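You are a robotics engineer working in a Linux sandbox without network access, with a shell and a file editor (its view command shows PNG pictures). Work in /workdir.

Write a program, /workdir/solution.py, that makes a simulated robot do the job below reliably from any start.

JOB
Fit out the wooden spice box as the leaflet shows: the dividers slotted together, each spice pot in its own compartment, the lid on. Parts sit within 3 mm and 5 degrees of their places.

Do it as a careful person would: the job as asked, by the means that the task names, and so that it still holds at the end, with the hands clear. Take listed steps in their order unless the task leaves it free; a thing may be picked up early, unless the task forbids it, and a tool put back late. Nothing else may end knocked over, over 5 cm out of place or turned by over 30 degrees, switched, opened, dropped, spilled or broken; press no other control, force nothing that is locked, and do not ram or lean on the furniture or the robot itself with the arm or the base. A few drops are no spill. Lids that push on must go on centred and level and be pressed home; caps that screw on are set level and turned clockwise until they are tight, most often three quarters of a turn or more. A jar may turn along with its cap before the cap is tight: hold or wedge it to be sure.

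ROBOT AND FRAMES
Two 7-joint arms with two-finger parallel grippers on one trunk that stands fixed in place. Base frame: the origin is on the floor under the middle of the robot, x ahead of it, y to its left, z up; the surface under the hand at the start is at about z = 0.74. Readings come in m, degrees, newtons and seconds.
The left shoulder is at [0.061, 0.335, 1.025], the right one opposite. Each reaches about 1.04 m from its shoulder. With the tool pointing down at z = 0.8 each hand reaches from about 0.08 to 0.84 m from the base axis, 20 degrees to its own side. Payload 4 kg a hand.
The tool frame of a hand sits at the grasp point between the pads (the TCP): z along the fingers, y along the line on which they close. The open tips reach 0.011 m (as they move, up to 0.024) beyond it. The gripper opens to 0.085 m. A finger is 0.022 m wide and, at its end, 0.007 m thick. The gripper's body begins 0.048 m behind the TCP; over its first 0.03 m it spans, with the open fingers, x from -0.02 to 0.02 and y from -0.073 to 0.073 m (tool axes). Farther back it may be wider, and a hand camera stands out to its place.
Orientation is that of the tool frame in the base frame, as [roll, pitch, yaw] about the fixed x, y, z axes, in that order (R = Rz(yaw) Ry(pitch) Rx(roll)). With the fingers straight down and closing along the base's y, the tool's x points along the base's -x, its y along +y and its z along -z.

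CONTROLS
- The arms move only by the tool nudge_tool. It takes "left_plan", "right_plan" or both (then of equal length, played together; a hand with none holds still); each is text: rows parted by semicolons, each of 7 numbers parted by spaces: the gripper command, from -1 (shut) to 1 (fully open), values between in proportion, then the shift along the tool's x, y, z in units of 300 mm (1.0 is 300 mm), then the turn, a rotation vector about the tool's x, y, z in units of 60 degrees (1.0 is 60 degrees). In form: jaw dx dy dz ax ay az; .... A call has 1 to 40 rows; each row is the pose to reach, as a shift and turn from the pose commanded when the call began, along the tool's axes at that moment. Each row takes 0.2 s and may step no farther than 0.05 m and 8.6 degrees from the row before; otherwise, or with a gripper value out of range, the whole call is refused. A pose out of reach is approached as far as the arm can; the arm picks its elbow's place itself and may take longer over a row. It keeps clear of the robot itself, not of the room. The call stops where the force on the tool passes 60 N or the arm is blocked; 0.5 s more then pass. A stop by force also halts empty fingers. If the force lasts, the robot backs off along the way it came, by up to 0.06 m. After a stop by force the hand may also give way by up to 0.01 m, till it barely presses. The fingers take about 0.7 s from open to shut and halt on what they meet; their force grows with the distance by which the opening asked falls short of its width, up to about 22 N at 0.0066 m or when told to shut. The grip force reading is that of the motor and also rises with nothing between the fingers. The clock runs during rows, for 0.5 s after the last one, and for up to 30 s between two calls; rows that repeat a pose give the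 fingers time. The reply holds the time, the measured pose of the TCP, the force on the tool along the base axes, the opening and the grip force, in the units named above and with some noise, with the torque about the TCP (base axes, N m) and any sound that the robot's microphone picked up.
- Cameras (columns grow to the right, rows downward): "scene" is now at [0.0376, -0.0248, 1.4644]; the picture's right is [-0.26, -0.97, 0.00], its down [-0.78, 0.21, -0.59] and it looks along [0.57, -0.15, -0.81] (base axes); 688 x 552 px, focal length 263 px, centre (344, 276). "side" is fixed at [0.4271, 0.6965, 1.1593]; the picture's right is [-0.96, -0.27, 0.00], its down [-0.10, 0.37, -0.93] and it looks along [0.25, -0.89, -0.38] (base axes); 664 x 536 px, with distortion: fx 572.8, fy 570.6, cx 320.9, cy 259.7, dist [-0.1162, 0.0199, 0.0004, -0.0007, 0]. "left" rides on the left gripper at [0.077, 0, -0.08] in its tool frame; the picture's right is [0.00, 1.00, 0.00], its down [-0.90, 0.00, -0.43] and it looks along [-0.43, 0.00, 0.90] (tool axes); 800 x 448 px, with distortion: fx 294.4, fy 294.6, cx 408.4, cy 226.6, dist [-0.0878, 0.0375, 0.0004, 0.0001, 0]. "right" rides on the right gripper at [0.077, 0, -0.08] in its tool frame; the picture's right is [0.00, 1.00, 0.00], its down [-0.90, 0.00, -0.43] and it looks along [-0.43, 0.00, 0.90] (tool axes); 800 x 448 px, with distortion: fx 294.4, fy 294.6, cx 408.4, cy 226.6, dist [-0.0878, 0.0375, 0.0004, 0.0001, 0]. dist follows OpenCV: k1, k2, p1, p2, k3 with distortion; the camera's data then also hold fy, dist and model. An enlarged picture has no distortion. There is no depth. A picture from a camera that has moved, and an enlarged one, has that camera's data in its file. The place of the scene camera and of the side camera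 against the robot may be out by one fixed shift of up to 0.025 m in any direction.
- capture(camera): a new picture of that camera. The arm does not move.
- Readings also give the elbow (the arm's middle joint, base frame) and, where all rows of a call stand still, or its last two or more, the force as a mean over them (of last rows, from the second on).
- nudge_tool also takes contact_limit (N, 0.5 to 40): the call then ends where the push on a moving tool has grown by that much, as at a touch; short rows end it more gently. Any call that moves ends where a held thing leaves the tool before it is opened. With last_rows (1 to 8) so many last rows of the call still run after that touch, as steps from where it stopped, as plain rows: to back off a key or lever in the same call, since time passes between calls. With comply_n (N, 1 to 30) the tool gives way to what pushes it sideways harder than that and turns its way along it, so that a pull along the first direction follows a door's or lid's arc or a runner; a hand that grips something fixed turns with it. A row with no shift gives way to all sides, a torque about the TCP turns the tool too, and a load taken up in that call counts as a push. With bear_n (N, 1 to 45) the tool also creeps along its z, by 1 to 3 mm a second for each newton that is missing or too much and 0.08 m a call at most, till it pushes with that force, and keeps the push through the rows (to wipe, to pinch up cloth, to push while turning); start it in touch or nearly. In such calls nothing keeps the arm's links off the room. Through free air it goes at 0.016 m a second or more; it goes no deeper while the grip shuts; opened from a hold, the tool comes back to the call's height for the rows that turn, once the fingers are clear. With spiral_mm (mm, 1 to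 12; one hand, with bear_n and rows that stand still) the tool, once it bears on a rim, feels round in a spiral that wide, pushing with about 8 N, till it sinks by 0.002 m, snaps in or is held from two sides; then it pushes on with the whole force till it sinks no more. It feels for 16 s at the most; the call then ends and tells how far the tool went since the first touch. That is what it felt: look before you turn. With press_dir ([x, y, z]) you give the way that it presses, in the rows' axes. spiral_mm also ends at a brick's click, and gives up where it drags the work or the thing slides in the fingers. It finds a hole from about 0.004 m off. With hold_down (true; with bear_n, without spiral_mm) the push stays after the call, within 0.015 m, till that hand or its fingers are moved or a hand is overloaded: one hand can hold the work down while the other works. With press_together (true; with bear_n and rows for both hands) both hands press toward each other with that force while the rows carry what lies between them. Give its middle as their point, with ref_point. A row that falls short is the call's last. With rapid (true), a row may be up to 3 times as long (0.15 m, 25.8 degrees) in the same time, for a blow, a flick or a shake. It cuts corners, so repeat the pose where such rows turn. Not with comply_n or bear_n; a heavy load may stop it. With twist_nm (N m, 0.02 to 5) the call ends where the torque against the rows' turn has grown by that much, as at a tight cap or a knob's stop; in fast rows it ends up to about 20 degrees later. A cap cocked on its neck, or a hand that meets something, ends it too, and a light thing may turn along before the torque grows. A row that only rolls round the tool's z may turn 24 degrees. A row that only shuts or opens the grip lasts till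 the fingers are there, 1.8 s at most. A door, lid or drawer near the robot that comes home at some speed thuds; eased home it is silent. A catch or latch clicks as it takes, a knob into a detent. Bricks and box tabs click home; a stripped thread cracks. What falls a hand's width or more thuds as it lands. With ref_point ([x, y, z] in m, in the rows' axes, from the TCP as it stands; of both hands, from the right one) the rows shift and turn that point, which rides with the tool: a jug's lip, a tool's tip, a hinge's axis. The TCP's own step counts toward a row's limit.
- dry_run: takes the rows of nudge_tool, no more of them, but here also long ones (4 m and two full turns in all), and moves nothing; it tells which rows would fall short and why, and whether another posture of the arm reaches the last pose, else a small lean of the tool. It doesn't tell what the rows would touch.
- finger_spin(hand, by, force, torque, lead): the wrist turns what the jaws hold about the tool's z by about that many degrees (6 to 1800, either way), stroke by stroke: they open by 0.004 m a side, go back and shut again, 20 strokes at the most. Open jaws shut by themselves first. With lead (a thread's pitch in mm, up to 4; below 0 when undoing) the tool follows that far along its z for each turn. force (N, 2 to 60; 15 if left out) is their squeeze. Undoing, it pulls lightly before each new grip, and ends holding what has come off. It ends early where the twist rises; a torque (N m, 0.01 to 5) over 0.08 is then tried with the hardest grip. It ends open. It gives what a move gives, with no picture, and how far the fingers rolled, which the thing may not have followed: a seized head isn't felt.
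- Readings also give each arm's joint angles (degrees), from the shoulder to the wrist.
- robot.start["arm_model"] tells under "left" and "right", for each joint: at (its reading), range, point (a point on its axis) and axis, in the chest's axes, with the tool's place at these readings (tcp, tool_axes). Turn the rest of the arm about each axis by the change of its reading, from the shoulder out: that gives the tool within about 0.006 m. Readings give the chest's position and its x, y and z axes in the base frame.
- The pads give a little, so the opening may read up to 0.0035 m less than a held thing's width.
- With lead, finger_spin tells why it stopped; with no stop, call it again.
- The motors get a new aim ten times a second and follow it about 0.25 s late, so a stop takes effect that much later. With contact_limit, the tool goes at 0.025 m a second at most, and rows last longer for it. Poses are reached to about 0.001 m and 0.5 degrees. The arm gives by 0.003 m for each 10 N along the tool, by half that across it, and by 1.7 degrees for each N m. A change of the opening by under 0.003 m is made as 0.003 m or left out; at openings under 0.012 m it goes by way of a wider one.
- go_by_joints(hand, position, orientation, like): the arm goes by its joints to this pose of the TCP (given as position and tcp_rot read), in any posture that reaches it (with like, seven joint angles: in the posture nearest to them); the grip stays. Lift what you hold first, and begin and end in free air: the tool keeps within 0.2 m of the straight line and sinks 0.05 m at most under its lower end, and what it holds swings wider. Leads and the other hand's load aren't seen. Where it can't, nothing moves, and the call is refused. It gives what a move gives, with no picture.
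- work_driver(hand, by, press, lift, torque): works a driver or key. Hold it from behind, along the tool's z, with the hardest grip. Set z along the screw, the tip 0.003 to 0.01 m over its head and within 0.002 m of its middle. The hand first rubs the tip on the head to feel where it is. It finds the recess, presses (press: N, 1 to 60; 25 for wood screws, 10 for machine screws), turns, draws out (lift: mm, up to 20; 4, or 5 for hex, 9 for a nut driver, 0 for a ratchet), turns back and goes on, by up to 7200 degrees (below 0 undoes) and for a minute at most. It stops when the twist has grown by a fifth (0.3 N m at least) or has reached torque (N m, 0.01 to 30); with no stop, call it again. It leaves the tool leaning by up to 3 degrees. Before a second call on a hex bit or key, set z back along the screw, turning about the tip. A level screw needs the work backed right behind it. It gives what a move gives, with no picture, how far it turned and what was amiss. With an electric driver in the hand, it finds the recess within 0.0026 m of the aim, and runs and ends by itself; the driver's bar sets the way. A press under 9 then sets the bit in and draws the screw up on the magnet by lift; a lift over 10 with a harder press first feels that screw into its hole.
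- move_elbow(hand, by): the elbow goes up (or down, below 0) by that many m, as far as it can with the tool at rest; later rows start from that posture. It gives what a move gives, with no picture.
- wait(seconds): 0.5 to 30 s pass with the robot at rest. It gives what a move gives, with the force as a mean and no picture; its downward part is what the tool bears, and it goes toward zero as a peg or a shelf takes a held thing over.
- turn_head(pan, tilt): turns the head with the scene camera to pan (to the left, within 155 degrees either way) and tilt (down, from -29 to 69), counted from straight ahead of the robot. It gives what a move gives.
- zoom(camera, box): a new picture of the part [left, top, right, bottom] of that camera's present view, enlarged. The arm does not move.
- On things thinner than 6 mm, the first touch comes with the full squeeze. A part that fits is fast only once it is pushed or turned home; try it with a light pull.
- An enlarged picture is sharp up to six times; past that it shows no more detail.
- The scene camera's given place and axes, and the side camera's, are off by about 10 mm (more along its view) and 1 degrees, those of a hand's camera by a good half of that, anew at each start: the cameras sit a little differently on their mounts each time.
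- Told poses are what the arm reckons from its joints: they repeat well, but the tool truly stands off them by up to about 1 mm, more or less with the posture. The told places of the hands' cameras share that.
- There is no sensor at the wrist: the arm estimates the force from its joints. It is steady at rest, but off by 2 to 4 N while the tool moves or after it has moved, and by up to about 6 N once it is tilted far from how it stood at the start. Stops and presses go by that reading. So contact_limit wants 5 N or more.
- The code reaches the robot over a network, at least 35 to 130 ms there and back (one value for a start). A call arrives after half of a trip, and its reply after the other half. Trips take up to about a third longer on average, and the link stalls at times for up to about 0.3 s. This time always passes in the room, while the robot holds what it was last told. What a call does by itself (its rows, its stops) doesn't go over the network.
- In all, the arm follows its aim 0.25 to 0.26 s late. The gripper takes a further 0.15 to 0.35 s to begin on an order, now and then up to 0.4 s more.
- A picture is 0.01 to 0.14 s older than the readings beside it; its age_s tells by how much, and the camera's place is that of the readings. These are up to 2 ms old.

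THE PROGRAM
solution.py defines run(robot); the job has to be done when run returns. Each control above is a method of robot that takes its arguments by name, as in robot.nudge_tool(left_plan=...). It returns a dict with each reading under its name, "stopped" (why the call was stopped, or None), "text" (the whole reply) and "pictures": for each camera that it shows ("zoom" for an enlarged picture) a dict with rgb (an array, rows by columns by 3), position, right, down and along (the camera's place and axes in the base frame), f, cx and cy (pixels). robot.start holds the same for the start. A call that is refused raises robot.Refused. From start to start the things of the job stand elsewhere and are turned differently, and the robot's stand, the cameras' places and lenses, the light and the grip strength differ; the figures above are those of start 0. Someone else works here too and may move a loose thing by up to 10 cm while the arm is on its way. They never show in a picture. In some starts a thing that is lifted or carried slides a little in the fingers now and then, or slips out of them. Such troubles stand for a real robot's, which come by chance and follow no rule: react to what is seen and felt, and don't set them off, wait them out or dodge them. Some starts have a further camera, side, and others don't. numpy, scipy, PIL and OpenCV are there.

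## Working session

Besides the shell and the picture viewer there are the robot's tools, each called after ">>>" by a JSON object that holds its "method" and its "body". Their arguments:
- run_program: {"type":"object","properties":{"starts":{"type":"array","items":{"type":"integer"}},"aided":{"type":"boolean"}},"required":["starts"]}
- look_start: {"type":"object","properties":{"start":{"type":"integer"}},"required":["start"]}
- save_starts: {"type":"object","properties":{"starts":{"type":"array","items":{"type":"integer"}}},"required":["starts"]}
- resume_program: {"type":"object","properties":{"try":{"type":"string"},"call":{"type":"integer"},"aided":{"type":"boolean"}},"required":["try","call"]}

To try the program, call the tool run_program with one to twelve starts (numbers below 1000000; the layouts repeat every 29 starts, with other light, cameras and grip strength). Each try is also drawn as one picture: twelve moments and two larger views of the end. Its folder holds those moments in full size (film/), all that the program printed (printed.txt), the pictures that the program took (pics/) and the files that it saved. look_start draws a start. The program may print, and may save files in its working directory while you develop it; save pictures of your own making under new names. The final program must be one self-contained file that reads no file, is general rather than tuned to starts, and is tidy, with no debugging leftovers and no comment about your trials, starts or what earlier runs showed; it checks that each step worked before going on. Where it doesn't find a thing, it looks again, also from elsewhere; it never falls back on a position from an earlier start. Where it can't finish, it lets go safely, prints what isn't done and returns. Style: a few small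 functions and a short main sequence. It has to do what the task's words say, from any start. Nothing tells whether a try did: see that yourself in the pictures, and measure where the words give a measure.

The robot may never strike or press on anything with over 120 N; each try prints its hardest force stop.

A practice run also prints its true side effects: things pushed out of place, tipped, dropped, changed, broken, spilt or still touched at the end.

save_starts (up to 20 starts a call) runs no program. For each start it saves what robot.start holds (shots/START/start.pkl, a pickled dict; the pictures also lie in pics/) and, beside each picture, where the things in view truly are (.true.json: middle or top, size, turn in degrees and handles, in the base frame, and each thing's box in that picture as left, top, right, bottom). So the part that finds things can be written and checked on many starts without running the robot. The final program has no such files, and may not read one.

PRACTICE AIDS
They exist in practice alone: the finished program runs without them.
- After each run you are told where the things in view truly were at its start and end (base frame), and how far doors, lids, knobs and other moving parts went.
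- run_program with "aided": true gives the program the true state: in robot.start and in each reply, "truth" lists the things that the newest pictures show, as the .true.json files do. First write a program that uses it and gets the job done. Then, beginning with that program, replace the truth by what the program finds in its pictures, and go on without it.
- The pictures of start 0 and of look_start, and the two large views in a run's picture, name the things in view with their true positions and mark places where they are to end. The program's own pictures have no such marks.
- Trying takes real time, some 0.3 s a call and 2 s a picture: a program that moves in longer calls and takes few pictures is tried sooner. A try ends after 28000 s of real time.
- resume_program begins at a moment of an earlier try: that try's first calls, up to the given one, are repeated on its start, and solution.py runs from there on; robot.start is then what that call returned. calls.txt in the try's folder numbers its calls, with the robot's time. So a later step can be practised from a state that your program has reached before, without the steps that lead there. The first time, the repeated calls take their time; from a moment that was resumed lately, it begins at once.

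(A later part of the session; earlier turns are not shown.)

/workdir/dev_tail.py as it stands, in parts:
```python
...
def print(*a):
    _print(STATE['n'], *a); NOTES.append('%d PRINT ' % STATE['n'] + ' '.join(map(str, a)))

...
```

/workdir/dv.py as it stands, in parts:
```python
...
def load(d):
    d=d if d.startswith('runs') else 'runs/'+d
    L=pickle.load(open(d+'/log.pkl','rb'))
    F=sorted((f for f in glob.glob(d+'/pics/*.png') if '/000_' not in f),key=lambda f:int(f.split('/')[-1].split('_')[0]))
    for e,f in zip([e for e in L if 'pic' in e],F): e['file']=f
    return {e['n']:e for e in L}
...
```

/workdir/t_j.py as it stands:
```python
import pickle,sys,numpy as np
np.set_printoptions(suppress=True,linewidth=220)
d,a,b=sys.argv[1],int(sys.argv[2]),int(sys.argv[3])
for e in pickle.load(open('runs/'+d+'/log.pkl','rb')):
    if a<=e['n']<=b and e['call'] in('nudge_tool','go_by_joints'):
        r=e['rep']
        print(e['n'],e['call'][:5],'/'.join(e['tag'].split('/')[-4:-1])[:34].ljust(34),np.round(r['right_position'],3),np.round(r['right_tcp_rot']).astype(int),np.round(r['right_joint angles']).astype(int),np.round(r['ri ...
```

```bash
cd /workdir && diff <(sed -n '/^FINGERS, WRIST/,/development logging/p' runs/022_start4/solution.py) <(sed -n '/^FINGERS, WRIST/,/development logging/p' solution.py); python3 t_j.py 022_start4 1 30; python3 t_j.py 022_start4 150 200
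```

```text
0a1,581
> FINGERS, WRIST = 0.0235, 0.333  # from the finger tips back to the TCP, and to the wrist
> CLEAR = 0.90                    # a height of the TCP at which the fingers pass over all things of the job
> FRONT = LEAFLET - 0.04          # the x up to which the hand may pass sideways
> SMALLEST_STEPS = np.repeat([0.001, np.radians(0.5)], 3)
> LEANS = np.arange(26, 44)
> TURNS = np.arange(0, 360, 5)
> 
> 
> def hand(x, y, z, heading, lean):
>     """The tool pose with the finger tips at a point, leaning forward toward the heading."""
>     axes = Rotation.from_euler("ZYX", [heading, -lean, 180], degrees=True).as_matrix()
>     return matrix(axes, np.array([x, y, z]) - FINGERS * axes[:, 2])
> 
> 
> class Arm:
>     def __init__(self, robot, side, home):
>         self.robot, self.side, self.home = robot, side, home
>         self.shoulder = np.array([0.061, 0.335 if side == "left" else -0.335, 1.025])
>         self.opening = 0.085
>         self.read(robot.start)
>         self.camera_to_tool = []  # as told with each picture
>         self.trim = np.eye(4)     # from the camera's told pose to its true one
> 
>     def read(self, reply):
>         turn = Rotation.from_euler("xyz", reply[self.side + "_tcp_rot"], degrees=True)
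>         self.tool = matrix(turn.as_matrix(), reply[self.side + "_position"])
>         self.width = reply[self.side + "_width"]
>         self.twisted = abs(reply[self.side + "_joint angles"][2]) > 25
>         return reply.get("stopped")
> 
>     def bearing(self, point):
>         """The direction and the distance of a point from the shoulder, seen from above."""
>         x, y = point[:2] - self.shoulder[:2]
>         return np.degrees(np.arctan2(y, x)), np.hypot(x, y)
> 
>     def swing(self, goal):
>         """Goes to a pose by the joints, into the arm's plain posture: the elbow up, the turn made by the wrist."""
>         bearing, sense = self.bearing(goal[:3, 3])[0], -np.sign(self.shoulder[1])
>         like = [float(sense * bearing), 20, 0, 100, 0, 55, float(sense * wrap(yaw_of(goal) - bearing, 360))]
>         angles = Rotation.from_matrix(goal[:3, :3]).as_euler("xyz", degrees=True)
>         try:
>             self.read(self.robot.go_by_joints(hand=self.side, position=goal[:3, 3].tolist(),
>                                               orientation=angles.tolist(), like=like))
>         except self.robot.Refused:
>             self.move(goal)
> 
>     def move(self, goal, step=0.04, **options):
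>         """Goes straight to a pose. Tells whether it ended at a touch, if contact_limit is given."""
>         twist = to_twist(inv(self.tool) @ goal)
>         count = int(max(norm(twist[:3]) / step, norm(twist[3:]) / 0.13)) + 1
>         shares = np.minimum(np.arange(1, count + 3) / count, 1)
>         rows = ["%.4f " % (self.opening / 0.0425 - 1) + " ".join("%.5f" % value for value in row)
>                 for row in np.outer(shares, twist / np.repeat([0.3, np.pi / 3], 3))]
>         stopped = self.read(self.robot.nudge_tool(**{self.side + "_plan": "; ".join(rows)}, **options))
>         if stopped and not (options and "as was asked" in stopped):
>             raise Trouble(f"the {self.side} arm stopped: {stopped}")
>         return bool(stopped)
> 
>     def set_fingers(self, opening):
>         self.opening = opening
>         self.move(self.tool)
> 
>     def lower(self, depth, force):
>         return self.move(pose(z=-depth) @ self.tool, step=0.004, contact_limit=force)
> 
>     def settle(self, goal, rider=np.eye(4)):
>         """Brings a frame that rides with the tool as near to a pose as the arm's smallest steps allow."""
>         self.move(goal @ inv(rider), step=0.015)
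>         for _ in range(6):
>             now = self.tool @ rider
>             error = np.r_[(goal - now)[:3, 3], to_twist(goal @ inv(now))[3:]] / SMALLEST_STEPS
>             steps = from_twist(np.where(np.abs(error) > 0.55, error, 0) * SMALLEST_STEPS)
>             if np.abs(error).max() <= 0.55:
>                 return
>             self.move(matrix(steps[:3, :3] @ self.tool[:3, :3], steps[:3, 3] + self.tool[:3, 3]))
> 
>     def travel(self, goal, front=FRONT):
>         """Goes to a pose over the things on the table; sideways only before the line x = front."""
>         if self.tool[2, 3] < min(goal[2, 3], CLEAR) - 0.005:
>             self.move(at_height(self.tool, min(goal[2, 3], CLEAR)), step=0.02)
>         if abs(self.tool[1, 3] - goal[1, 3]) > 0.05:
>             for end in (self.tool, goal):
>                 if end[0, 3] > front:
>                     self.move(pose(x=front - end[0, 3]) @ end)
>         self.move(goal)
> 
>     def park(self):
>         if self.twisted:  # so near the trunk as home, the elbow would swing out
>             self.travel(pose(x=0.15) @ self.home)
>             self.swing(self.home)
>         elif norm((self.tool - self.home)[:3, 3]) > 0.01:
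>             self.travel(self.home)
> 
>     def view_of(self, reply, name):
>         picture = reply["pictures"][name]
>         told = camera_pose(picture)
>         self.camera_to_tool.append(to_twist(inv(told) @ self.tool))
>         return View(picture, told @ self.trim, told @ from_twist(np.mean(self.camera_to_tool, 0)), self.width)
> 
>     def aimed(self, tool, point):
>         """A tool pose, shifted level till the camera looks straight at a point."""
>         camera = tool @ inv(from_twist(np.mean(self.camera_to_tool, 0)))
>         middle = camera[:3, 3] + camera[:3, 2] * (point[2] - camera[2, 3]) / camera[2, 2]
>         return pose(*(point - middle)) @ tool
> 
>     def look(self, details=()):
>         """A picture of the hand's camera, and an enlarged one of each of the given points that it shows."""
>         views = [self.view_of(self.robot.capture(camera=self.side), self.side)]
>         corner = np.array(views[0].rgb.shape[1::-1]) - (160, 90)
>         for point in details:
>             if np.isfinite(views[0].colours(point[None, None])).all():
>                 left, top = np.clip(views[0].pixels(point) - (80, 45), 0, corner).astype(int).tolist()
>                 reply = self.robot.zoom(camera=self.side, box=[left, top, left + 160, top + 90])
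>                 views.append(self.view_of(reply, "zoom"))
>         return views
> 
>     def steepest(self, point):
>         """The pose over a point with the fingers as nearly straight down as the arm's reach allows."""
>         bearing, distance = self.bearing(point)
>         lean = np.degrees(np.arcsin(np.clip((distance - np.clip(distance, 0.35, 0.69)) / WRIST, -0.5, 0.5)))
>         return at_height(hand(*point, bearing, lean), CLEAR)
> 
>     def strain(self, place, headings):
>         """How awkward it is to take something at a place, for each lean (rows) and heading (columns)."""
>         right = self.side == "right"
>         headings, leans = wrap(headings, 360), LEANS[:, None]
>         h, l = np.radians(headings), np.radians(leans)
>         x = place[0, 3] - WRIST * np.sin(l) * np.cos(h) - self.shoulder[0]
>         y = place[1, 3] - WRIST * np.sin(l) * np.sin(h) - self.shoulder[1]
>         z = WRIST * np.cos(l) - self.shoulder[2]
>         swing = headings - np.degrees(np.arctan2(y, x))
>         limits = [norm([x, y, 0 * x + z + 0.87], axis=0) - 0.70, 0.31 - norm([x, y, 0 * x + z + 0.77], axis=0),
>                   0.14 - x, (np.abs(headings + (25 if right else 45)) - (75 if right else 87)) / 500]
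>         if right:  # a wall runs along this side: keep the elbow and the camera in
>             limits += [0.0019 * np.maximum(swing + 45, 0) - 0.6 * y - 0.045,
>                        (place[1, 3] < -0.36) * (33 - leans) / 500]
>         return (200 * sum(np.maximum(limit, 0) for limit in limits)
>                 + ((swing + 25 * right) / 90) ** 2 + (leans - LEANS[0]) / 30)
> 
> 
> def plan_grasp(arm, part, source, goal):
>     """The easiest way to carry a part: its strain, the tool's pose on the part, and the part's turn at the goal."""
>     first, last = yaw_of(source) + TURNS, yaw_of(goal) + TURNS
>     allowed = (TURNS[:, None] % part.grip_period == 0) & ((TURNS[:, None] - TURNS) % part.shape.period == 0)
>     cost = (arm.strain(source, first)[:, :, None] + arm.strain(goal, last)[:, None]
>             + np.where(allowed, (wrap(first[:, None] - last, 360) / 120) ** 2, np.inf))
>     lean, start, end = np.unravel_index(cost.argmin(), cost.shape)
>     tips = part.grip + 0.011 * np.sin(np.radians(LEANS[lean]))
>     return cost.min(), pose(yaw=TURNS[start]) @ hand(0.005, 0, tips, 0, LEANS[lean]), pose(yaw=TURNS[end] - TURNS[start])
> 
> 
> # ---------------------------------------------------------------- finding the things
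> 
> # Finger tip poses (x, y, z, heading, lean) to look around from.
> BOX_LOOKOUTS = [(0.52, 0.0, 1.05, -10, 28), (0.58, 0.12, 1.05, -45, 28), (0.45, -0.1, 1.05, -20, 32)]
> RACK_LOOKOUTS = [(0.54, 0.33, 1.05, -80, 26), (0.42, 0.25, 1.05, 0, 26), (0.62, 0.2, 1.05, -45, 26)]
> LID_LOOKOUTS = [(0.68, 0.27, 1.02, 0, 28), (0.5, 0.25, 1.05, 0, 26), (0.55, 0.05, 1.05, -20, 28)]
> POT_LOOKOUTS = [(0.66, -0.02, 1.0, 15, 30), (0.42, 0.0, 1.0, 15, 26), (0.40, -0.18, 1.0, -10, 26),
>                 (0.40, -0.34, 1.0, -30, 26), (0.56, -0.30, 1.0, -25, 26), (0.74, -0.30, 1.0, -20, 30)]
> # The same from the middle of the box's rim, for finding how a camera sits.
> TRIM_POSES = {"left": [(-0.05, 0, 0.17, 0, 26), (-0.03, 0.05, 0.09, 0, 26), (-0.02, -0.04, 0.11, -20, 28),
>                        (0.04, 0.05, 0.09, -85, 30), (-0.04, 0.05, 0.13, -85, 30)],
>               "right": [(-0.05, -0.02, 0.17, 20, 26), (-0.04, 0.04, 0.09, 20, 28), (-0.01, -0.06, 0.09, 25, 26),
>                         (-0.03, 0.03, 0.11, -25, 28)]}
> 
> 
> def candidates(arm, shape, height, lookouts, cell):
>     """Looks around from one pose after another; yields what still looks like the shape from right above."""
>     yaws = np.arange(-shape.period / 2, shape.period / 2, 2)
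>     arm.opening = 0.085
>     for lookout in lookouts:
>         arm.travel(hand(*lookout))
>         view, = arm.look()
>         for guess, _ in search(view, shape, at_height(view.camera, height), 0.3, yaws, cell, 2):
>             arm.travel(hand(min(guess[0, 3] - 0.05, FRONT), guess[1, 3], 1.0, -15, 28))
>             (place, score), = search(arm.look()[0], shape, guess, 0.04, yaws, cell)
>             note("cand", place, score)
>             if score > 0.4:
>                 yield place
> 
> 
> def trim_camera(arm, box):
>     """Finds how the hand's camera really sits by looking at the box from several sides. Returns the box's place."""
>     views, arm.opening = [], 0.085
>     for x, y, z, heading, lean in TRIM_POSES[arm.side]:
>         arm.travel(hand(box[0, 3] + x, box[1, 3] + y, RIM + z, heading, lean))
>         views += arm.look()
>     box, share, trim = fit(views, BOX.outline, box, FLAT, (0.025, 0.018, 0.012, 0.008, 0.005, 0.003, 0.002, 0.001, 0.001),
>                            np.repeat([0.002, 0.001], 3))
>     note("trim", box, share, (to_twist(trim) * 1000).round(1))
>     if share < 0.75 or norm(trim[:3, 3]) > 0.03:
>         return None
>     arm.trim = arm.trim @ trim
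>     return box
> 
> 
> def find_box(arm):
>     for guess in candidates(arm, BOX, RIM, BOX_LOOKOUTS, 0.004):
>         box = trim_camera(arm, guess)
>         if box is not None:
>             return box
>     raise Trouble("the box is not to be seen")
> 
> 
> def find_dividers(arm, box):
>     """The places of the dividers that stand outside the box, by name."""
>     for shape in (RACK, STRIP):
>         for guess in candidates(arm, shape, DIVIDER.rest, RACK_LOOKOUTS, 0.002):
>             if in_box(box, guess[:3, 3]):
>                 continue
>             if shape is RACK:
>                 guess = guess @ pose(y=RACK_PITCH / 2)
>             heading = wrap(yaw_of(guess) + 45, 180) - 45
>             arm.travel(hand(guess[0, 3], guess[1, 3], 0.95, heading, 26) @ pose(x=-0.03))
>             views = arm.look()
>             row = [measure(views, STRIP, guess @ pose(y=k * RACK_PITCH), 0.008) for k in range(-3, 4)]
>             marks = [(slot_mark(views[0], place), place) for place in row
>                      if place is not None and not in_box(box, place[:3, 3])]
>             note("marks", guess, [round(float(mark), 2) for mark, _ in marks])
>             if marks:
>                 return {LOWER: [place for mark, place in marks if mark > 0.12],
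>                         UPPER: [place for mark, place in marks if mark <= 0.12]}
>     return {}
> 
> 
> def find_lid(arm, box):
>     for guess in candidates(arm, LID_FRAME, LID.rest, LID_LOOKOUTS, 0.003):
>         if not in_box(box, guess[:3, 3]):
>             return {"lid": [guess]}
>     return {}
> 
> 
> def survey(arm, shift=0.0):
>     """Pictures of the table where the pots stand, and of the box."""
>     views, arm.opening = [], 0.085
>     for lookout in POT_LOOKOUTS:
>         arm.travel(pose(-shift, shift) @ hand(*lookout))
>         views += arm.look()
>     return views
> 
> 
> def standing_pots(views, box):
>     """For each upright pot on the table or in the box: its place, and how unlike each spice it looks."""
>     pots = []
>     for view in views:
>         inside = search(view, RINGS, box @ POT_PLACES["salt"], 0.08, [0], 0.001, 9)
>         outside = search(view, RINGS, at_height(view.camera, POT.rest), 0.3, [0], 0.001, 18)
>         for place, score in inside + [found for found in outside if not in_box(box, found[0][:3, 3])]:
>             if score > 0.4:
>                 pot = next((pot for pot in pots if apart(pot[0][1], place) < 0.012), [])
>                 if not pot:
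>                     pots.append(pot)
>                 pot.append((score, place, spice_misfits(view, place)))
>     for pot in pots:
>         scores, places, misfits = zip(*pot)
>         place = places[np.argmax(scores)]
>         if max(scores) > (0.72 if in_box(box, place[:3, 3]) else 0.54):  # an empty compartment looks a little round
>             yield place, np.median(misfits, 0)
> 
> 
> def find_pots(views, box, installed):
>     """The places of the upright pots, by name. In doubt, an installed pot is taken to be where it was put."""
>     pots, unlike = list(standing_pots(views, box)), 0.42
>     cost = np.reshape([misfits - [0.2 * (name in installed and apart(place, box @ spot) < 0.01)
>                                   for name, spot in POT_PLACES.items()] for place, misfits in pots], (-1, len(SPICES)))
>     pairs = zip(*linear_sum_assignment(np.minimum(cost, unlike)))
>     for i, k in zip(*linear_sum_assignment(np.minimum(cost, unlike))): note("pot " + list(SPICES)[k], pots[i][0], cost[i, k])  # dev
>     return {list(SPICES)[k]: [pots[i][0]] for i, k in pairs if cost[i, k] < unlike}
< truncated lines 270-272 >
>     """Looks for a pot in any pose, first in the given views, then from near by. Returns its middle and axis."""
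>     for _ in range(3):
>         guess, _ = fit_fallen(views, SPICES[name], box, others, box[:3, 3] - [0.15, 0.15, 0], 0.34)
>         close = []
>         for x, y in ((-0.03, 0.05), (-0.03, -0.05), (-0.09, 0), (0.02, 0)):
>             arm.travel(hand(np.clip(guess[0] + x, 0.3, FRONT), max(guess[1] + y, -0.36), 0.92, -10, 28))
>             close += arm.look()
>         pot, likeness = fit_fallen(close, SPICES[name], box, others, guess[:3], 0.025)
>         note("fallen " + name, pose(*pot[:3] + 0.007 * pot[3:]), likeness, angle_between(pot[3:], UP), guess.round(3), _)
>         if likeness > 0.21:
>             return pot[:3], pot[3:]
>         others = np.vstack([others, guess[:2]])
>     raise Missing("it is not to be seen, upright or not")
> 
> 
> # ---------------------------------------------------------------- handling a part
> 
> def ends_of(part, place):
>     return carry(place, np.array([[0.0995, 0, 0], [-0.0995, 0, 0]])) if part is DIVIDER else ()
> 
> 
> def inspect(arm, part, guess, grasp, box):
>     """Goes over a part with the hand turned as it would take it, and measures it."""
>     arm.opening = part.opening + 0.04 * (part is DIVIDER)
>     arm.travel(arm.aimed(at_height(guess @ grasp, CLEAR), guess[:3, 3]))
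>     if part is DIVIDER and in_box(box, guess[:3, 3]):  # the walls fix it lengthwise
>         place = measure(arm.look(), SEATED_STRIP, guess, 0.004)
>         if place is not None:
>             place = place @ pose(x=(inv(place) @ guess)[0, 3])
>     else:
>         place = measure(arm.look(ends_of(part, guess)), part.shape, guess, 0.012, FLAT if part is POT else LEVEL)
>     if place is None or abs(place[2, 3] - guess[2, 3]) > 0.002:
>         raise Missing("it is not where it should be")
>     return place
> 
> 
> def pick(arm, part, place, grasp):
>     """Grips a part that is seen to stand still. Returns its pose in the tool's frame."""
>     arm.opening = part.opening
>     for _ in range(2):
>         arm.settle(pose(z=0.035) @ place @ grasp)
>         seen = measure(arm.look(), part.shape, place, 0.006)
>         if seen is None or apart(seen, place) > 0.003:
>             raise Missing("it has moved")
>         place = seen
>     if arm.lower(arm.tool[2, 3] - (place @ grasp)[2, 3], 8):
>         raise Trouble("the fingers met something")
>     arm.set_fingers(0)
>     if not holds(arm, part):
>         raise Trouble("the grip missed")
>     return check_hold(arm, part, inv(arm.tool) @ place, 0.003)
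> 
> 
> def holds(arm, part):
>     return arm.opening == 0 and -0.004 < arm.width - part.width < 0.002
> 
> 
> def check_hold(arm, part, hold, play):
>     """Checks that a part is still in the hand, and within some play of its pose there. Returns that pose."""
>     if not holds(arm, part):
>         raise Trouble("it slipped out")
>     if part is POT:  # the fingers hide it, and centre it
>         return hold
>     views = arm.look(ends_of(part, arm.tool @ hold))
>     guess = views[0].tool @ hold
>     if part is LID:
>         seen = measure(views, part.shape, guess, play + 0.002, FREE, np.arange(0, 0.01, 0.001))
>     else:
>         seen = measure(views, HELD_STRIP, guess, play + 0.002)
>     if seen is not None: note("hold", seen, (to_twist(inv(guess) @ seen) * 1000).round(2))  # dev
>     if seen is None or apart(seen, guess) > play:
>         raise Trouble("it slid in the fingers")
>     return inv(views[0].tool) @ seen
> 
> 
> def measure_box(arm, box):
>     seen = measure(arm.look(), BOX, box, 0.003, LEVEL)
>     if seen is None:
>         raise BoxMoved("the box is not where it was")
>     return seen
> 
> 
> def put(arm, part, hold, box, spot):
>     """Carries the part in the hand over the box and lowers it into its place. Returns the box's place."""
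>     foot = pose(z=-part.hang)
>     arm.travel(at_height(box @ spot, RIM + 0.015) @ inv(hold @ foot), box[0, 3] - 0.05 if part is LID else FRONT)
>     if part is LID:
>         hold = check_hold(arm, part, hold, 0.006)
>     else:
>         check_hold(arm, part, hold, 0.0006)
>         box = measure_box(arm, box)
>     arm.settle(at_height(box @ spot, box[2, 3] + 0.003), hold @ foot)
>     note("entry", arm.tool @ hold, (to_twist(inv(box @ spot) @ arm.tool @ hold @ foot) * 1000).round(1))
>     if part is DIVIDER:
>         if arm.lower(0.012, 8):
>             raise Trouble("it catches on the rim")
>         note("entered", arm.tool @ hold, (to_twist(inv(box @ spot) @ arm.tool @ hold @ foot) * 1000).round(1))
>         check_hold(arm, part, hold, 0.0013)
>     arm.lower((arm.tool @ hold)[2, 3] - (box @ spot)[2, 3] + 0.004, 8)
>     note("seat", arm.tool @ hold, (to_twist(inv(box @ spot) @ arm.tool @ hold) * 1000).round(1))
>     if (arm.tool @ hold)[2, 3] > (box @ spot)[2, 3] + (0.012 if part is POT else 0.002):
>         raise Trouble("it does not go home")
>     if part is DIVIDER:
>         check_hold(arm, part, hold, 0.002)
>     return box
> 
> 
> def put_back(arm, origin):
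>     """Sets the thing in the hand down where it was taken."""
>     arm.travel(at_height(origin, CLEAR), min(arm.tool[0, 3], FRONT))
>     arm.settle(pose(z=0.04) @ origin)
>     arm.lower(0.042, 8)
> 
> 
> def transfer(arm, part, source, grasp, box, spot):
>     """Moves a part to its spot in the box. Returns the box's place."""
>     try:
>         hold = pick(arm, part, source, grasp)
>         origin = arm.tool
>         try:
>             return put(arm, part, hold, box, spot)
>         except Trouble:
>             note("trouble " + str(sys.exc_info()[1]), arm.tool)
>             if holds(arm, part):
>                 put_back(arm, origin)
>             raise
>     finally:
>         arm.set_fingers(part.opening)
>         arm.move(at_height(arm.tool, CLEAR), step=0.02)
> 
> 
> def fallen_grasps(steep, middle, axis, box):
>     """Ways to take a fallen pot with the fingers along those of a steep tool pose: by its knob or its body, with the
>     camera on the knob's side, or by top and bottom. Each way has a pose, a width, and a gap to open by."""
>     lean, across = angle_between(-steep[:3, 2], axis), unit(np.cross(axis, steep[:3, 2]))
>     pot = matrix(np.column_stack([np.cross(across, axis), across, axis]), middle)
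>     over = pot @ hand(0, 0, 0, 0, lean)
>     knob = pot @ hand(0.007, 0, POT.hang / 2 + POT.grip + 0.011 * np.sin(np.radians(lean)), 0, lean), POT.width, 0.021
>     body = over @ pose(z=0.008), 0.052, 0.023
>     faces = over @ pose(z=-0.013, yaw=np.copysign(90, over[:3, 1] @ steep[:3, 0])), POT.hang, 0.009
>     ways = [faces, knob] if abs(axis[2]) < 0.2 and in_box(box, middle) else [knob, body, faces][int(lean > 110):]
>     return [way for way in ways if (way[0] @ pose(x=0.1))[1, 3] > box[1, 3] + WALL]
> 
> 
> def grip_fallen(arm, middle, axis, box):
>     """Lifts a pot that is not upright. Returns its middle in the tool's frame, and the opening that frees it."""
>     steep = arm.steepest(middle)
>     aside = pose(y=max(box[1, 3] + WALL + 0.2 - middle[1], 0))  # where the camera has room to swing round
>     for grasp, width, gap in fallen_grasps(steep, middle, axis, box):
>         arm.opening = width + gap
>         arm.travel(aside @ steep)
>         arm.swing(aside @ at_height(grasp, CLEAR))
>         arm.move(at_height(grasp, CLEAR))
>         arm.settle(pose(z=0.045) @ grasp)
>         arm.lower(0.045, 8)
>         arm.set_fingers(0)
>         note("grip fallen", arm.tool, width, arm.width, (arm.tool - grasp)[:3, 3].round(4))
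>         hold, held = carry(inv(arm.tool), middle), 0.75 * width < arm.width < width + 0.004
>         if not held:
>             arm.set_fingers(width + gap)
>         arm.travel(aside @ at_height(grasp, CLEAR))
>         arm.swing(aside @ steep)
>         if held:
>             return hold, width + gap
>     raise Trouble("the fingers can't get at it")
> 
> 
> def stand_up(arm, middle, axis, box, others):
>     """Sets a fallen pot down on a free spot of the table, turned toward upright as far as the hand can lean."""
>     spots = np.mgrid[0.64:FRONT:0.01, WALL + 0.135:-0.19:0.01].reshape(2, -1).T + [0, box[1, 3]]
>     x, y = spots[norm(spots[:, None] - others, axis=2).min(1, initial=0.1).argmax()]
>     hold, opening = grip_fallen(arm, middle, axis, box)
>     try:
>         tool = hand(0, 0, 0, 0, min(angle_between(-arm.tool[:3, 2], axis), 50))
>         tool[:3, 3] += np.array([x, y, TABLE + 0.06]) - carry(tool, hold)
>         arm.travel(at_height(tool, CLEAR))
>         arm.move(tool, step=0.02)
>         arm.lower(0.045, 8)
>         note("set down", arm.tool)
>     finally:
>         arm.set_fingers(opening)
>         arm.move(at_height(arm.tool, CLEAR), step=0.02)
> 
> 
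> # ---------------------------------------------------------------- the job
> 
> LOWER, UPPER = "divider with its slots up", "divider with its slots down"
> DIVIDER_STEPS = [(LOWER, DIVIDER, spot) for spot in LOWER_PLACES] + [(UPPER, DIVIDER, spot) for spot in UPPER_PLACES]
> POT_STEPS = [(name, POT, spot) for name, spot in POT_PLACES.items()]
> LID_STEP = ("lid", LID, LID_PLACE)
> 
> 
> class Bench:
>     """The two arms, and where the box and the parts were last seen."""
> 
>     def __init__(self, robot):
>         self.left = Arm(robot, "left", hand(0.45, 0.35, 1.03, 0, 25))
>         self.right = Arm(robot, "right", hand(0.42, -0.30, 1.05, -10, 25))
>         self.box, self.seen, self.installed = None, {}, set()
> 
>     def use(self, arm):
>         (self.left if arm is self.right else self.right).park()
>         if arm.twisted:
>             arm.park()
>         return arm
> 
>     def prepare(self):
>         for arm in (self.left, self.right):
>             arm.swing(arm.home)
>         self.box = find_box(self.left)
>         if trim_camera(self.use(self.right), self.box) is None:
>             raise Trouble("the right hand's camera does not show the box")
> 
>     def look_for_pots(self, shift=0.0):
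>         views = survey(self.use(self.right), shift)
>         self.seen = find_pots(views, self.box, self.installed)
>         return views
> 
>     def rescue(self, name, shift):
>         """Looks for a pot that may have fallen over or lie on top of something, and stands it on the table."""
>         views = self.look_for_pots(shift)
>         others = np.reshape([places[0][:2, 3] for other, places in self.seen.items() if other != name], (-1, 2))
>         middle, axis = find_fallen(self.right, views, self.box, name, others)
>         if angle_between(axis, UP) < 10 and middle[2] < FLOOR + POT.hang:
>             self.seen[name] = [pose(*middle[:2], POT.hang + (FLOOR if in_box(self.box, middle) else TABLE))]
>         else:
>             self.seen = {}
>             stand_up(self.use(self.right), middle, axis, self.box, others)
> 
>     def locate(self, name, part):
>         """Where the next part of a name is; looks around if that is not known."""
>         if not self.seen.get(name):
>             if part is POT:
>                 self.look_for_pots()
>             else:
>                 self.seen = (find_lid if part is LID else find_dividers)(self.use(self.left), self.box)
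>         if not self.seen.get(name):
>             raise Missing("it is not to be seen")
>         return self.seen[name][0]
> 
>     def sits(self, place, spot):
>         return apart(place, self.box @ spot) < 0.002 and place[2, 3] < (self.box @ spot)[2, 3] + 0.002
> 
>     def bring(self, part, place, spot):
>         """Measures a part, and moves it to its spot unless it sits there. Returns where it is seen then."""
>         own = self.right if part is POT else self.left
>         plans = {arm: plan_grasp(arm, part, place, self.box @ spot) for arm in (self.left, self.right)}
>         arm = self.use(min(plans, key=lambda arm: plans[arm][0] + 5 * (arm is not own)))
>         _, grasp, turn = plans[arm]
>         if part is LID:
>             arm.travel(at_height(self.box @ spot @ turn @ grasp, CLEAR))
>             self.box = measure_box(arm, self.box)
>         place = inspect(arm, part, place, grasp, self.box)
>         if self.sits(place, spot):
>             return place
>         self.box = transfer(arm, part, place, grasp, self.box, spot @ turn)
>         return inspect(arm, part, self.box @ spot @ turn, grasp, self.box)
> 
>     def install(self, name, part, spot):
>         """Brings a part to its spot, and tries again till it is seen to sit there."""
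>         misses = 0
>         for attempt in range(14):
>             try:
>                 if part is POT and misses >= 2:
>                     misses = 1
>                     self.rescue(name, 0.02 * (attempt % 3))
>                 self.seen[name][0] = place = self.bring(part, self.locate(name, part), spot)
>                 note("DONE " + name, place, ((place - self.box @ spot)[:3, 3] * 1000).round(1))
>                 if self.sits(place, spot):
>                     del self.seen[name][0]
>                     self.installed.add(name)
>                     return
>             except Trouble as trouble:
>                 print(f"{name}: {trouble}")
>                 if isinstance(trouble, Missing):
>                     self.seen, misses = {}, misses + 1
>                 if isinstance(trouble, BoxMoved):
>                     self.box = find_box(self.use(self.left))
>         raise Trouble(f"the {name} is not in its place")
> 
>     def stray_pots(self):
>         """Looks over all pots once more; returns the steps that have to be done again."""
>         self.look_for_pots()
>         return [(name, part, spot) for name, part, spot in POT_STEPS
>                 if not any(self.sits(place, spot) for place in self.seen.get(name, ()))]
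> 
>     def clear_away(self):
>         for arm in (self.left, self.right):
>             try:
>                 arm.park()
>             except Trouble as trouble:
>                 print(trouble)
> 
> 
> def run(robot):
>     bench, steps = Bench(robot), DIVIDER_STEPS + POT_STEPS + [LID_STEP]
>     try:
>         bench.prepare()
>         while len(steps) > 1:
>             bench.install(*steps[0])
>             del steps[0]
>         for step in bench.stray_pots() + steps:
>             bench.install(*step)
>         print("The spice box is fitted out.")
>     except (Trouble, robot.Refused) as trouble:
>         print(f"Not finished: {trouble}. Still to go in: {', '.join(name for name, _, _ in steps)}.")
>     bench.clear_away()
> 
> 
> # ======================= development logging =======================sed: can't read runs/022_start4/solution.py: No such file or directory
Traceback (most recent call last):
  File "/workdir/t_j.py", line 4, in <module>
    for e in pickle.load(open('runs/'+d+'/log.pkl','rb')):
                         ~~~~^^^^^^^^^^^^^^^^^^^^^^^^^^^
FileNotFoundError: [Errno 2] No such file or directory: 'runs/022_start4/log.pkl'
Traceback (most recent call last):
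  File "/workdir/t_j.py", line 4, in <module>
    for e in pickle.load(open('runs/'+d+'/log.pkl','rb')):
                         ~~~~^^^^^^^^^^^^^^^^^^^^^^^^^^^
FileNotFoundError: [Errno 2] No such file or directory: 'runs/022_start4/log.pkl'
```

```bash
cd /workdir && python3 t_j.py 023_start28 1 30; python3 t_j.py 023_start28 150 230; ls runs
```

```text
1 go_by run/prepare                        [ 0.53  -0.336  0.999] [-180    0 -180] [-33  34 -55  83  28  77 156] [ 0.25 -0.46  1.38] [ -2  20   0 100   0  55   2] 
2 go_by run/prepare                        [ 0.41  -0.298  1.071] [180 -25 -10] [  3 -10  -9 116  10  51 -26] [-0.01 -0.34  1.44] [  6  20   0 100   0  55 -16] 
3 nudge candidates/travel/move             [ 0.41  -0.298  1.071] [180 -25 -10] [  3 -10  -9 116  10  51 -26] [-0.01 -0.34  1.44] [] 
5 nudge candidates/travel/move             [ 0.41  -0.298  1.071] [180 -25 -10] [  3 -10  -9 116  10  51 -26] [-0.01 -0.34  1.44] [] 
7 nudge trim_camera/travel/move            [ 0.41  -0.298  1.071] [180 -25 -10] [  3 -10  -9 116  10  51 -26] [-0.01 -0.34  1.44] [] 
9 nudge trim_camera/travel/move            [ 0.41  -0.298  1.071] [180 -25 -10] [  3 -10  -9 116  10  51 -26] [-0.01 -0.34  1.44] [] 
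11 nudge trim_camera/travel/move            [ 0.41  -0.298  1.071] [180 -25 -10] [  3 -10  -9 116  10  51 -26] [-0.01 -0.34  1.44] [] 
13 nudge trim_camera/travel/move            [ 0.41  -0.298  1.071] [180 -25 -10] [  3 -10  -9 116  10  51 -26] [-0.01 -0.34  1.44] [] 
15 nudge trim_camera/travel/move            [ 0.41  -0.298  1.071] [180 -25 -10] [  3 -10  -9 116  10  51 -26] [-0.01 -0.34  1.44] [] 
17 nudge park/travel/move                   [ 0.41  -0.298  1.071] [180 -25 -10] [  3 -10  -9 116  10  51 -26] [-0.01 -0.34  1.44] [] 
18 go_by prepare/use/park                   [ 0.41  -0.298  1.071] [180 -25 -10] [  3 -10  -9 116  10  51 -26] [-0.01 -0.34  1.44] [ -2  20   0 100   0  55   2] 
19 nudge trim_camera/travel/move            [ 0.548 -0.028  0.999] [-180  -26   20] [ 20  24 -21  93  24  42 -33] [ 0.22 -0.28  1.41] [] 
21 nudge trim_camera/travel/move            [0.558 0.03  0.92 ] [-180  -28   20] [ 32  33 -13  94  34  31 -47] [ 0.26 -0.21  1.38] [] 
23 nudge trim_camera/travel/move            [ 0.588 -0.07   0.92 ] [180 -26  25] [ 12  31 -22  98  28  28 -25] [ 0.27 -0.29  1.39] [] 
25 nudge trim_camera/travel/move            [0.568 0.03  0.938] [-180  -28  -25] [ 51  41   5  73  28  60 -85] [ 0.24 -0.12  1.34] [] 
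27 nudge park/travel/move                   [ 0.41  -0.298  1.071] [-180  -25  -10] [ 27 -11  11 116  16  52 -34] [-0.01 -0.37  1.44] [] 
28 nudge candidates/travel/move             [ 0.41  -0.298  1.071] [-180  -25  -10] [ 27 -11  11 116  16  52 -34] [-0.   -0.37  1.44] [] 
30 nudge candidates/travel/move             [ 0.41  -0.298  1.071] [-180  -25  -10] [ 27 -11  11 116  16  52 -34] [-0.   -0.37  1.44] [] 
150 nudge transfer/set_fingers/move          [ 0.41  -0.298  1.071] [-180  -25  -10] [ 27 -10  11 116  16  52 -33] [-0.   -0.37  1.44] [] 
151 nudge bring/transfer/move                [ 0.41  -0.298  1.071] [-180  -25  -10] [ 27 -10  11 116  16  52 -33] [-0.   -0.37  1.44] [] 
152 nudge inspect/travel/move                [ 0.41  -0.298  1.071] [-180  -25  -10] [ 27 -10  11 116  16  52 -33] [-0.   -0.37  1.44] [] 
154 nudge park/travel/move                   [ 0.41  -0.298  1.071] [-180  -25  -10] [ 27 -10  11 116  16  52 -33] [-0.   -0.37  1.44] [] 
155 go_by look_for_pots/use/park             [ 0.41  -0.298  1.071] [-180  -25  -10] [ 27 -10  11 116  16  52 -33] [-0.   -0.37  1.44] [ -2  20   0 100   0  55   2] 
156 nudge survey/travel/move                 [ 0.649 -0.023  1.02 ] [-180  -30   15] [ 31  31   0  77  11  44 -22] [ 0.25 -0.22  1.39] [] 
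158 nudge survey/travel/move                 [ 0.41  -0.003  1.021] [180 -26  15] [ 55  11   2 105  22  45 -51] [ 0.11 -0.27  1.44] [] 
160 nudge survey/travel/move                 [ 0.388 -0.178  1.021] [180 -26 -10] [ 50  -2   7 120  28  49 -69] [ 0.05 -0.34  1.44] [] 
162 nudge survey/travel/move                 [ 0.392 -0.335  1.021] [-180  -26  -30] [ 41  -9  21 125  30  50 -66] [ 0.01 -0.38  1.44] [] 
164 nudge survey/travel/move                 [ 0.552 -0.296  1.021] [-180  -26  -25] [ 33  14  24 103  13  44 -43] [ 0.15 -0.28  1.43] [] 
166 nudge survey/travel/move                 [ 0.729 -0.296  1.02 ] [180 -30 -20] [ 20  33  19  74   4  47 -28] [ 0.28 -0.26  1.38] [] 
168 nudge inspect/travel/move                [ 0.568 -0.264  0.9  ] [-180  -26  -10] [ 26  24  18 114   8  19 -29] [ 0.22 -0.26  1.41] [] 
170 nudge pick/settle/move                   [ 0.601 -0.27   0.839] [180 -26 -10] [ 21  34  14 111   6  11 -27] [ 0.28 -0.25  1.37] [] 
172 nudge pick/settle/move                   [ 0.601 -0.27   0.839] [180 -26 -10] [ 21  34  14 111   6  11 -27] [ 0.28 -0.25  1.37] [] 
174 nudge pick/lower/move                    [ 0.6   -0.27   0.804] [180 -26 -10] [ 22  38  14 113   6   5 -28] [ 0.31 -0.24  1.35] [] 
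175 nudge pick/set_fingers/move              [ 0.6   -0.27   0.804] [180 -26 -10] [ 22  38  14 113   6   5 -28] [ 0.31 -0.24  1.35] [] 
176 nudge put/travel/move                    [ 0.6   -0.27   0.888] [180 -26 -10] [ 22  28  14 109   6  19 -26] [ 0.25 -0.26  1.39] [] 
177 nudge transfer/put/travel                [ 0.631 -0.123  0.887] [180 -26  -3] [ 36  36  16  94   7  28 -34] [ 0.26 -0.19  1.36] [] 
178 nudge transfer/set_fingers/move          [ 0.63  -0.123  0.888] [180 -26  -3] [ 36  36  16  95   7  28 -34] [ 0.26 -0.19  1.36] [] 
179 nudge bring/transfer/move                [ 0.631 -0.123  0.901] [180 -26  -3] [ 36  35  15  94   7  30 -33] [ 0.26 -0.19  1.37] [] 
180 nudge inspect/travel/move                [ 0.568 -0.265  0.899] [-180  -26  -10] [ 25  24  16 114   7  18 -27] [ 0.22 -0.26  1.41] [] 
182 nudge survey/travel/move                 [ 0.65  -0.022  1.02 ] [180 -30  15] [ 35  31   6  77   7  44 -20] [ 0.24 -0.21  1.38] [] 
184 nudge survey/travel/move                 [ 0.41  -0.004  1.02 ] [-180  -26   15] [ 59  11   8 106  20  44 -49] [ 0.11 -0.26  1.44] [] 
186 nudge survey/travel/move                 [ 0.39  -0.178  1.022] [-180  -26  -10] [ 55  -2  13 120  28  49 -68] [ 0.05 -0.35  1.44] [] 
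188 nudge survey/travel/move                 [ 0.392 -0.335  1.021] [180 -26 -30] [ 47 -10  26 125  32  50 -68] [ 0.02 -0.38  1.44] [] 
190 nudge survey/travel/move                 [ 0.551 -0.295  1.022] [180 -26 -25] [ 38  14  30 104  12  43 -42] [ 0.14 -0.27  1.43] [] 
192 nudge survey/travel/move                 [ 0.728 -0.296  1.02 ] [180 -30 -20] [ 23  34  25  74  -2  48 -25] [ 0.28 -0.24  1.37] [] 
194 nudge inspect/travel/move                [ 0.595 -0.178  0.9  ] [-180  -26    0] [ 33  29  17 106   1  22 -20] [ 0.24 -0.22  1.39] [] 
196 nudge pick/settle/move                   [ 0.627 -0.177  0.84 ] [-180  -26    0] [ 29  38  14 103  -1  15 -19] [ 0.29 -0.21  1.36] [] 
197 nudge pick/settle/move                   [ 0.626 -0.177  0.84 ] [-180  -26    0] [ 29  38  14 103  -1  15 -19] [ 0.29 -0.21  1.36] [] 
198 nudge pick/settle/move                   [ 0.626 -0.177  0.839] [-180  -26    0] [ 29  38  14 103  -1  15 -19] [ 0.29 -0.21  1.36] [] 
200 nudge pick/settle/move                   [ 0.627 -0.177  0.839] [-180  -26    0] [ 29  38  14 103  -1  15 -19] [ 0.29 -0.21  1.36] [] 
202 nudge pick/lower/move                    [ 0.627 -0.176  0.804] [-180  -26    0] [ 28  42  13 104  -1  10 -19] [ 0.31 -0.2   1.34] [] 
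203 nudge pick/set_fingers/move              [ 0.627 -0.176  0.804] [-180  -26    0] [ 28  42  13 104  -1  10 -19] [ 0.31 -0.2   1.34] [] 
204 nudge put/travel/move                    [ 0.627 -0.177  0.888] [-180  -26    0] [ 29  33  15 101   0  22 -18] [ 0.26 -0.22  1.38] [] 
205 nudge transfer/put/travel                [ 0.656 -0.006  0.886] [180 -26   8] [ 43  44  16  79   1  34 -26] [ 0.28 -0.14  1.33] [] 
206 nudge transfer/set_fingers/move          [ 0.656 -0.006  0.886] [180 -26   7] [ 43  44  16  80   1  34 -26] [ 0.28 -0.14  1.33] [] 
207 nudge bring/transfer/move                [ 0.656 -0.007  0.9  ] [180 -26   7] [ 42  42  16  79   1  36 -26] [ 0.27 -0.14  1.33] [] 
208 nudge inspect/travel/move                [ 0.595 -0.178  0.9  ] [-180  -26    0] [ 32  29  16 106   1  22 -20] [ 0.24 -0.23  1.39] [] 
210 nudge survey/travel/move                 [ 0.628 -0.002  1.02 ] [180 -30  15] [ 42  30  13  79   4  42 -20] [ 0.22 -0.19  1.39] [] 
212 nudge survey/travel/move                 [0.391 0.016 1.021] [180 -26  15] [ 72  12  18 104  18  45 -51] [ 0.09 -0.25  1.44] [] 
214 nudge survey/travel/move                 [ 0.369 -0.158  1.021] [180 -26 -10] [ 70  -3  21 120  29  52 -74] [ 0.06 -0.35  1.45] [] 
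216 nudge survey/travel/move                 [ 0.371 -0.315  1.022] [-180  -26  -30] [ 61 -13  31 127  36  56 -79] [ 0.02 -0.41  1.44] [] 
218 nudge survey/travel/move                 [ 0.531 -0.276  1.021] [-180  -26  -25] [ 52  13  42 106  10  44 -43] [ 0.13 -0.26  1.43] [] 
220 nudge survey/travel/move                 [ 0.708 -0.276  1.021] [-180  -30  -20] [ 31  33  32  78  -5  46 -25] [ 0.26 -0.22  1.38] [] 
222 nudge find_fallen/travel/move            [ 0.63  -0.022  0.941] [180 -28 -10] [ 56  41  33  79  -3  44 -42] [ 0.22 -0.1   1.34] [] 
224 nudge find_fallen/travel/move            [ 0.631 -0.122  0.94 ] [-180  -28  -10] [ 48  34  31  92  -2  35 -33] [ 0.22 -0.16  1.37] [] 
226 nudge find_fallen/travel/move            [ 0.571 -0.072  0.941] [-180  -28  -10] [ 61  32  36  96   1  36 -44] [ 0.18 -0.13  1.38] [] 
228 nudge find_fallen/travel/move            [ 0.681 -0.072  0.941] [-180  -28  -10] [ 46  42  30  76  -4  44 -35] [ 0.26 -0.13  1.33] [] 
230 nudge park/travel/move                   [ 0.561 -0.299  1.071] [180 -25 -10] [ 35  10  33  97   0  49 -14] [ 0.13 -0.29  1.44] [] 
002_start1
004_start0
005_start0
006_start0
007_start15
007_start17
007_start2
007_start22
007_start23
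007_start25
007_start4
007_start9
008_start2
008_start23
009_start2
009_start20
010_start2
011_start1
011_start11
011_start20
011_start5
012_start0
012_start11
012_start14
012_start16
012_start17
012_start20
012_start21
012_start23
012_start26
012_start28
012_start6
012_start8
013_start8
014_start0
014_start16
014_start17
014_start20
014_start21
014_start23
014_start26
014_start28
014_start3
014_start6
014_start7
014_start8
015_start39
015_start41
015_start42
015_start47
016_start41
017_start1
017_start10
017_start12
017_start19
017_start2
017_start4
017_start7
017_start9
018_start0
018_start1
018_start10
018_start11
018_start2
018_start3
018_start4
018_start5
018_start6
018_start7
018_start8
018_start9
019_start4
020_start11
021_start10
022_start12
022_start13
022_start14
022_start15
022_start16
022_start17
022_start18
022_start19
022_start20
022_start21
022_start22
022_start23
023_start14
023_start17
023_start21
023_start22
023_start24
023_start25
023_start26
023_start27
023_start28
023_start4
023_start7
023_start8
```

```bash
cd /workdir && ls runs/022_*/solution.py runs/018_*/solution.py; f=$(ls runs/022_*/solution.py | head -1); diff <(sed -n '/^FINGERS, WRIST/,/development logging/p' $f) <(sed -n '/^FINGERS, WRIST/,/development logging/p' solution.py) | head -120
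```

```text
runs/018_start0/solution.py
runs/018_start1/solution.py
runs/018_start10/solution.py
runs/018_start11/solution.py
runs/018_start2/solution.py
runs/018_start3/solution.py
runs/018_start4/solution.py
runs/018_start5/solution.py
runs/018_start6/solution.py
runs/018_start7/solution.py
runs/018_start8/solution.py
runs/018_start9/solution.py
runs/022_start12/solution.py
runs/022_start13/solution.py
runs/022_start14/solution.py
runs/022_start15/solution.py
runs/022_start16/solution.py
runs/022_start17/solution.py
runs/022_start18/solution.py
runs/022_start19/solution.py
runs/022_start20/solution.py
runs/022_start21/solution.py
runs/022_start22/solution.py
runs/022_start23/solution.py
31,33c31,40
<     def unfold(self):
<         """Swings the arm into its plain posture, with the hand at home and the camera in front."""
<         angles = Rotation.from_matrix(self.home[:3, :3]).as_euler("xyz", degrees=True)
---
>     def bearing(self, point):
>         """The direction and the distance of a point from the shoulder, seen from above."""
>         x, y = point[:2] - self.shoulder[:2]
>         return np.degrees(np.arctan2(y, x)), np.hypot(x, y)
> 
>     def swing(self, goal):
>         """Goes to a pose by the joints, into the arm's plain posture: the elbow up, the turn made by the wrist."""
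>         bearing, sense = self.bearing(goal[:3, 3])[0], -np.sign(self.shoulder[1])
>         like = [float(sense * bearing), 20, 0, 100, 0, 55, float(sense * wrap(yaw_of(goal) - bearing, 360))]
>         angles = Rotation.from_matrix(goal[:3, :3]).as_euler("xyz", degrees=True)
35,36c42,43
<             self.read(self.robot.go_by_joints(hand=self.side, position=self.home[:3, 3].tolist(),
<                                               orientation=angles.tolist(), like=[0, 0, 0, 110, 0, 50, 0]))
---
>             self.read(self.robot.go_by_joints(hand=self.side, position=goal[:3, 3].tolist(),
>                                               orientation=angles.tolist(), like=like))
38c45
<             self.move(self.home)
---
>             self.move(goal)
83c90
<             self.unfold()
---
>             self.swing(self.home)
112,114c119,121
<         out = point[:2] - self.shoulder[:2]
<         lean = np.degrees(np.arcsin(np.clip((norm(out) - np.clip(norm(out), 0.35, 0.69)) / WRIST, -0.5, 0.5)))
<         return at_height(hand(*point, np.degrees(np.arctan2(out[1], out[0])), lean), CLEAR)
---
>         bearing, distance = self.bearing(point)
>         lean = np.degrees(np.arcsin(np.clip((distance - np.clip(distance, 0.35, 0.69)) / WRIST, -0.5, 0.5)))
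>         return at_height(hand(*point, bearing, lean), CLEAR)
405,406c412
<     lying = abs(axis[2]) < 0.2
<     ways = [faces, knob] if lying and in_box(box, middle) else [knob] * int(lean < 110) + [body] + [faces] * int(lying)
---
>     ways = [faces, knob] if abs(axis[2]) < 0.2 and in_box(box, middle) else [knob, body, faces][int(lean > 110):]
412a419
>     aside = pose(y=max(box[1, 3] + WALL + 0.2 - middle[1], 0))  # where the camera has room to swing round
415,416c422,424
<         arm.travel(steep)
<         arm.travel(at_height(grasp, CLEAR))
---
>         arm.travel(aside @ steep)
>         arm.swing(aside @ at_height(grasp, CLEAR))
>         arm.move(at_height(grasp, CLEAR))
424,425c432,433
<         arm.move(at_height(arm.tool, CLEAR), step=0.02)
<         arm.move(steep)
---
>         arm.travel(aside @ at_height(grasp, CLEAR))
>         arm.swing(aside @ steep)
471,472c479,480
<         self.left.unfold()
<         self.right.unfold()
---
>         for arm in (self.left, self.right):
>             arm.swing(arm.home)
```

```bash
cd /workdir && cat > t_j2.py <<'EOF'
import pickle,sys,glob,numpy as np
np.set_printoptions(suppress=True,linewidth=220)
# per run: right joints at the 4th survey lookout, and after set down
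for d in sorted(glob.glob('runs/022_*')+glob.glob('runs/023_*')):
    L=pickle.load(open(d+'/log.pkl','rb')); out=[]
    for e in L:
        r=e['rep']
        if e['call']=='nudge_tool' and 'survey' in e['tag'] and r['right_position'][0]<0.42 and r['right_position'][1]<-0.22:
            q=np.round(r['right_joint angles']).astype(int); out.append('%d/%d%s'%(q[0],q[2],'!'*bool(r.get('stopped'))))
        if e['call']=='nudge_tool' and e['tag'].endswith('stand_up/travel/move'):
            q=np.round(r['right_joint angles']).astype(int); out.append('S(%d,%d,%d)%s'%(q[0],q[2],q[5],'!'*bool(r.get('stopped'))))
    print(d[5:],' '.join(out))
EOF
python3 t_j2.py
```

```text
022_start12 32/14 8/-7 15/-1 36/17 10/-5
022_start13 31/13 37/18 5/-10 13/-3 30/12 4/-10 11/-5
022_start14 22/5 27/10 30/13 40/20 65/41 17/0 23/6 30/12 50/16 44/24 57/28 2/-13 11/-5 17/1 35/4 30/12 44/18
022_start15 22/5 30/11 37/18 54/32 6/-9 14/-3 19/2 25/7 31/13
022_start16 31/12 5/-10 13/-2 20/4 37/5 67/42 6/-9 42/22 -3/-16 3/-11
022_start17 26/8 32/14 42/22 81/51 15/-12 14/-2 25/1 28/10 33/14 40/21 61/24 53/31 10/-10
022_start18 43/22 12/-3 20/3 59/36 12/-15 4/-10 11/-5
022_start19 43/23 12/-3 6/-8 14/-2 37/18 15/-12 23/6
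022_start20 30/12 6/-9 12/-4 35/16 4/-11 13/-3
022_start21 26/9 32/13 40/20 49/28 38/18 54/26 52/30 6/-9 6/-9 25/-4 56/34 6/-8 42/22 8/-7 15/-1 54/32 21/4
022_start22 24/7 34/15 39/20 49/28 6/-9 13/-2 21/4 40/8 38/19 55/26 5/-9 24/-5 6/-9 19/-3
022_start23 46/26 5/-9 13/-2 8/-7
023_start14 32/14 37/18 47/26 97/55!
023_start17 42/22 48/27 18/2 93/53!
023_start21 42/22 49/27 18/2 92/56 10/-5 17/0 76/48 26/-3 75/48 20/-2 17/1 23/6 73/46 26/-3 93/57 124/60!
023_start22 39/19 46/25 50/28 18/2 88/55
023_start24 48/27 16/0 22/6 18/2 32/14 42/22 69/43 29/5 31/13 90/56 21/5 18/2
023_start25 39/19 44/24 50/28 70/44 25/-4 74/47 21/-2 79/50 26/-4 90/53! 117/64!
023_start26 33/15 45/24 52/31 93/57
023_start27 39/19 44/24 57/28 106/59!
023_start28 41/21 47/26 61/31 18/2 17/1 11/-4
023_start4 46/26 53/31 24/1 83/52 19/2 70/44 25/-4 84/52 22/0 84/53 18/2 84/53
023_start7 38/18 38/19 46/26 111/62!
023_start8 39/19 31/12 36/18 56/28 27/-3 100/56!
```

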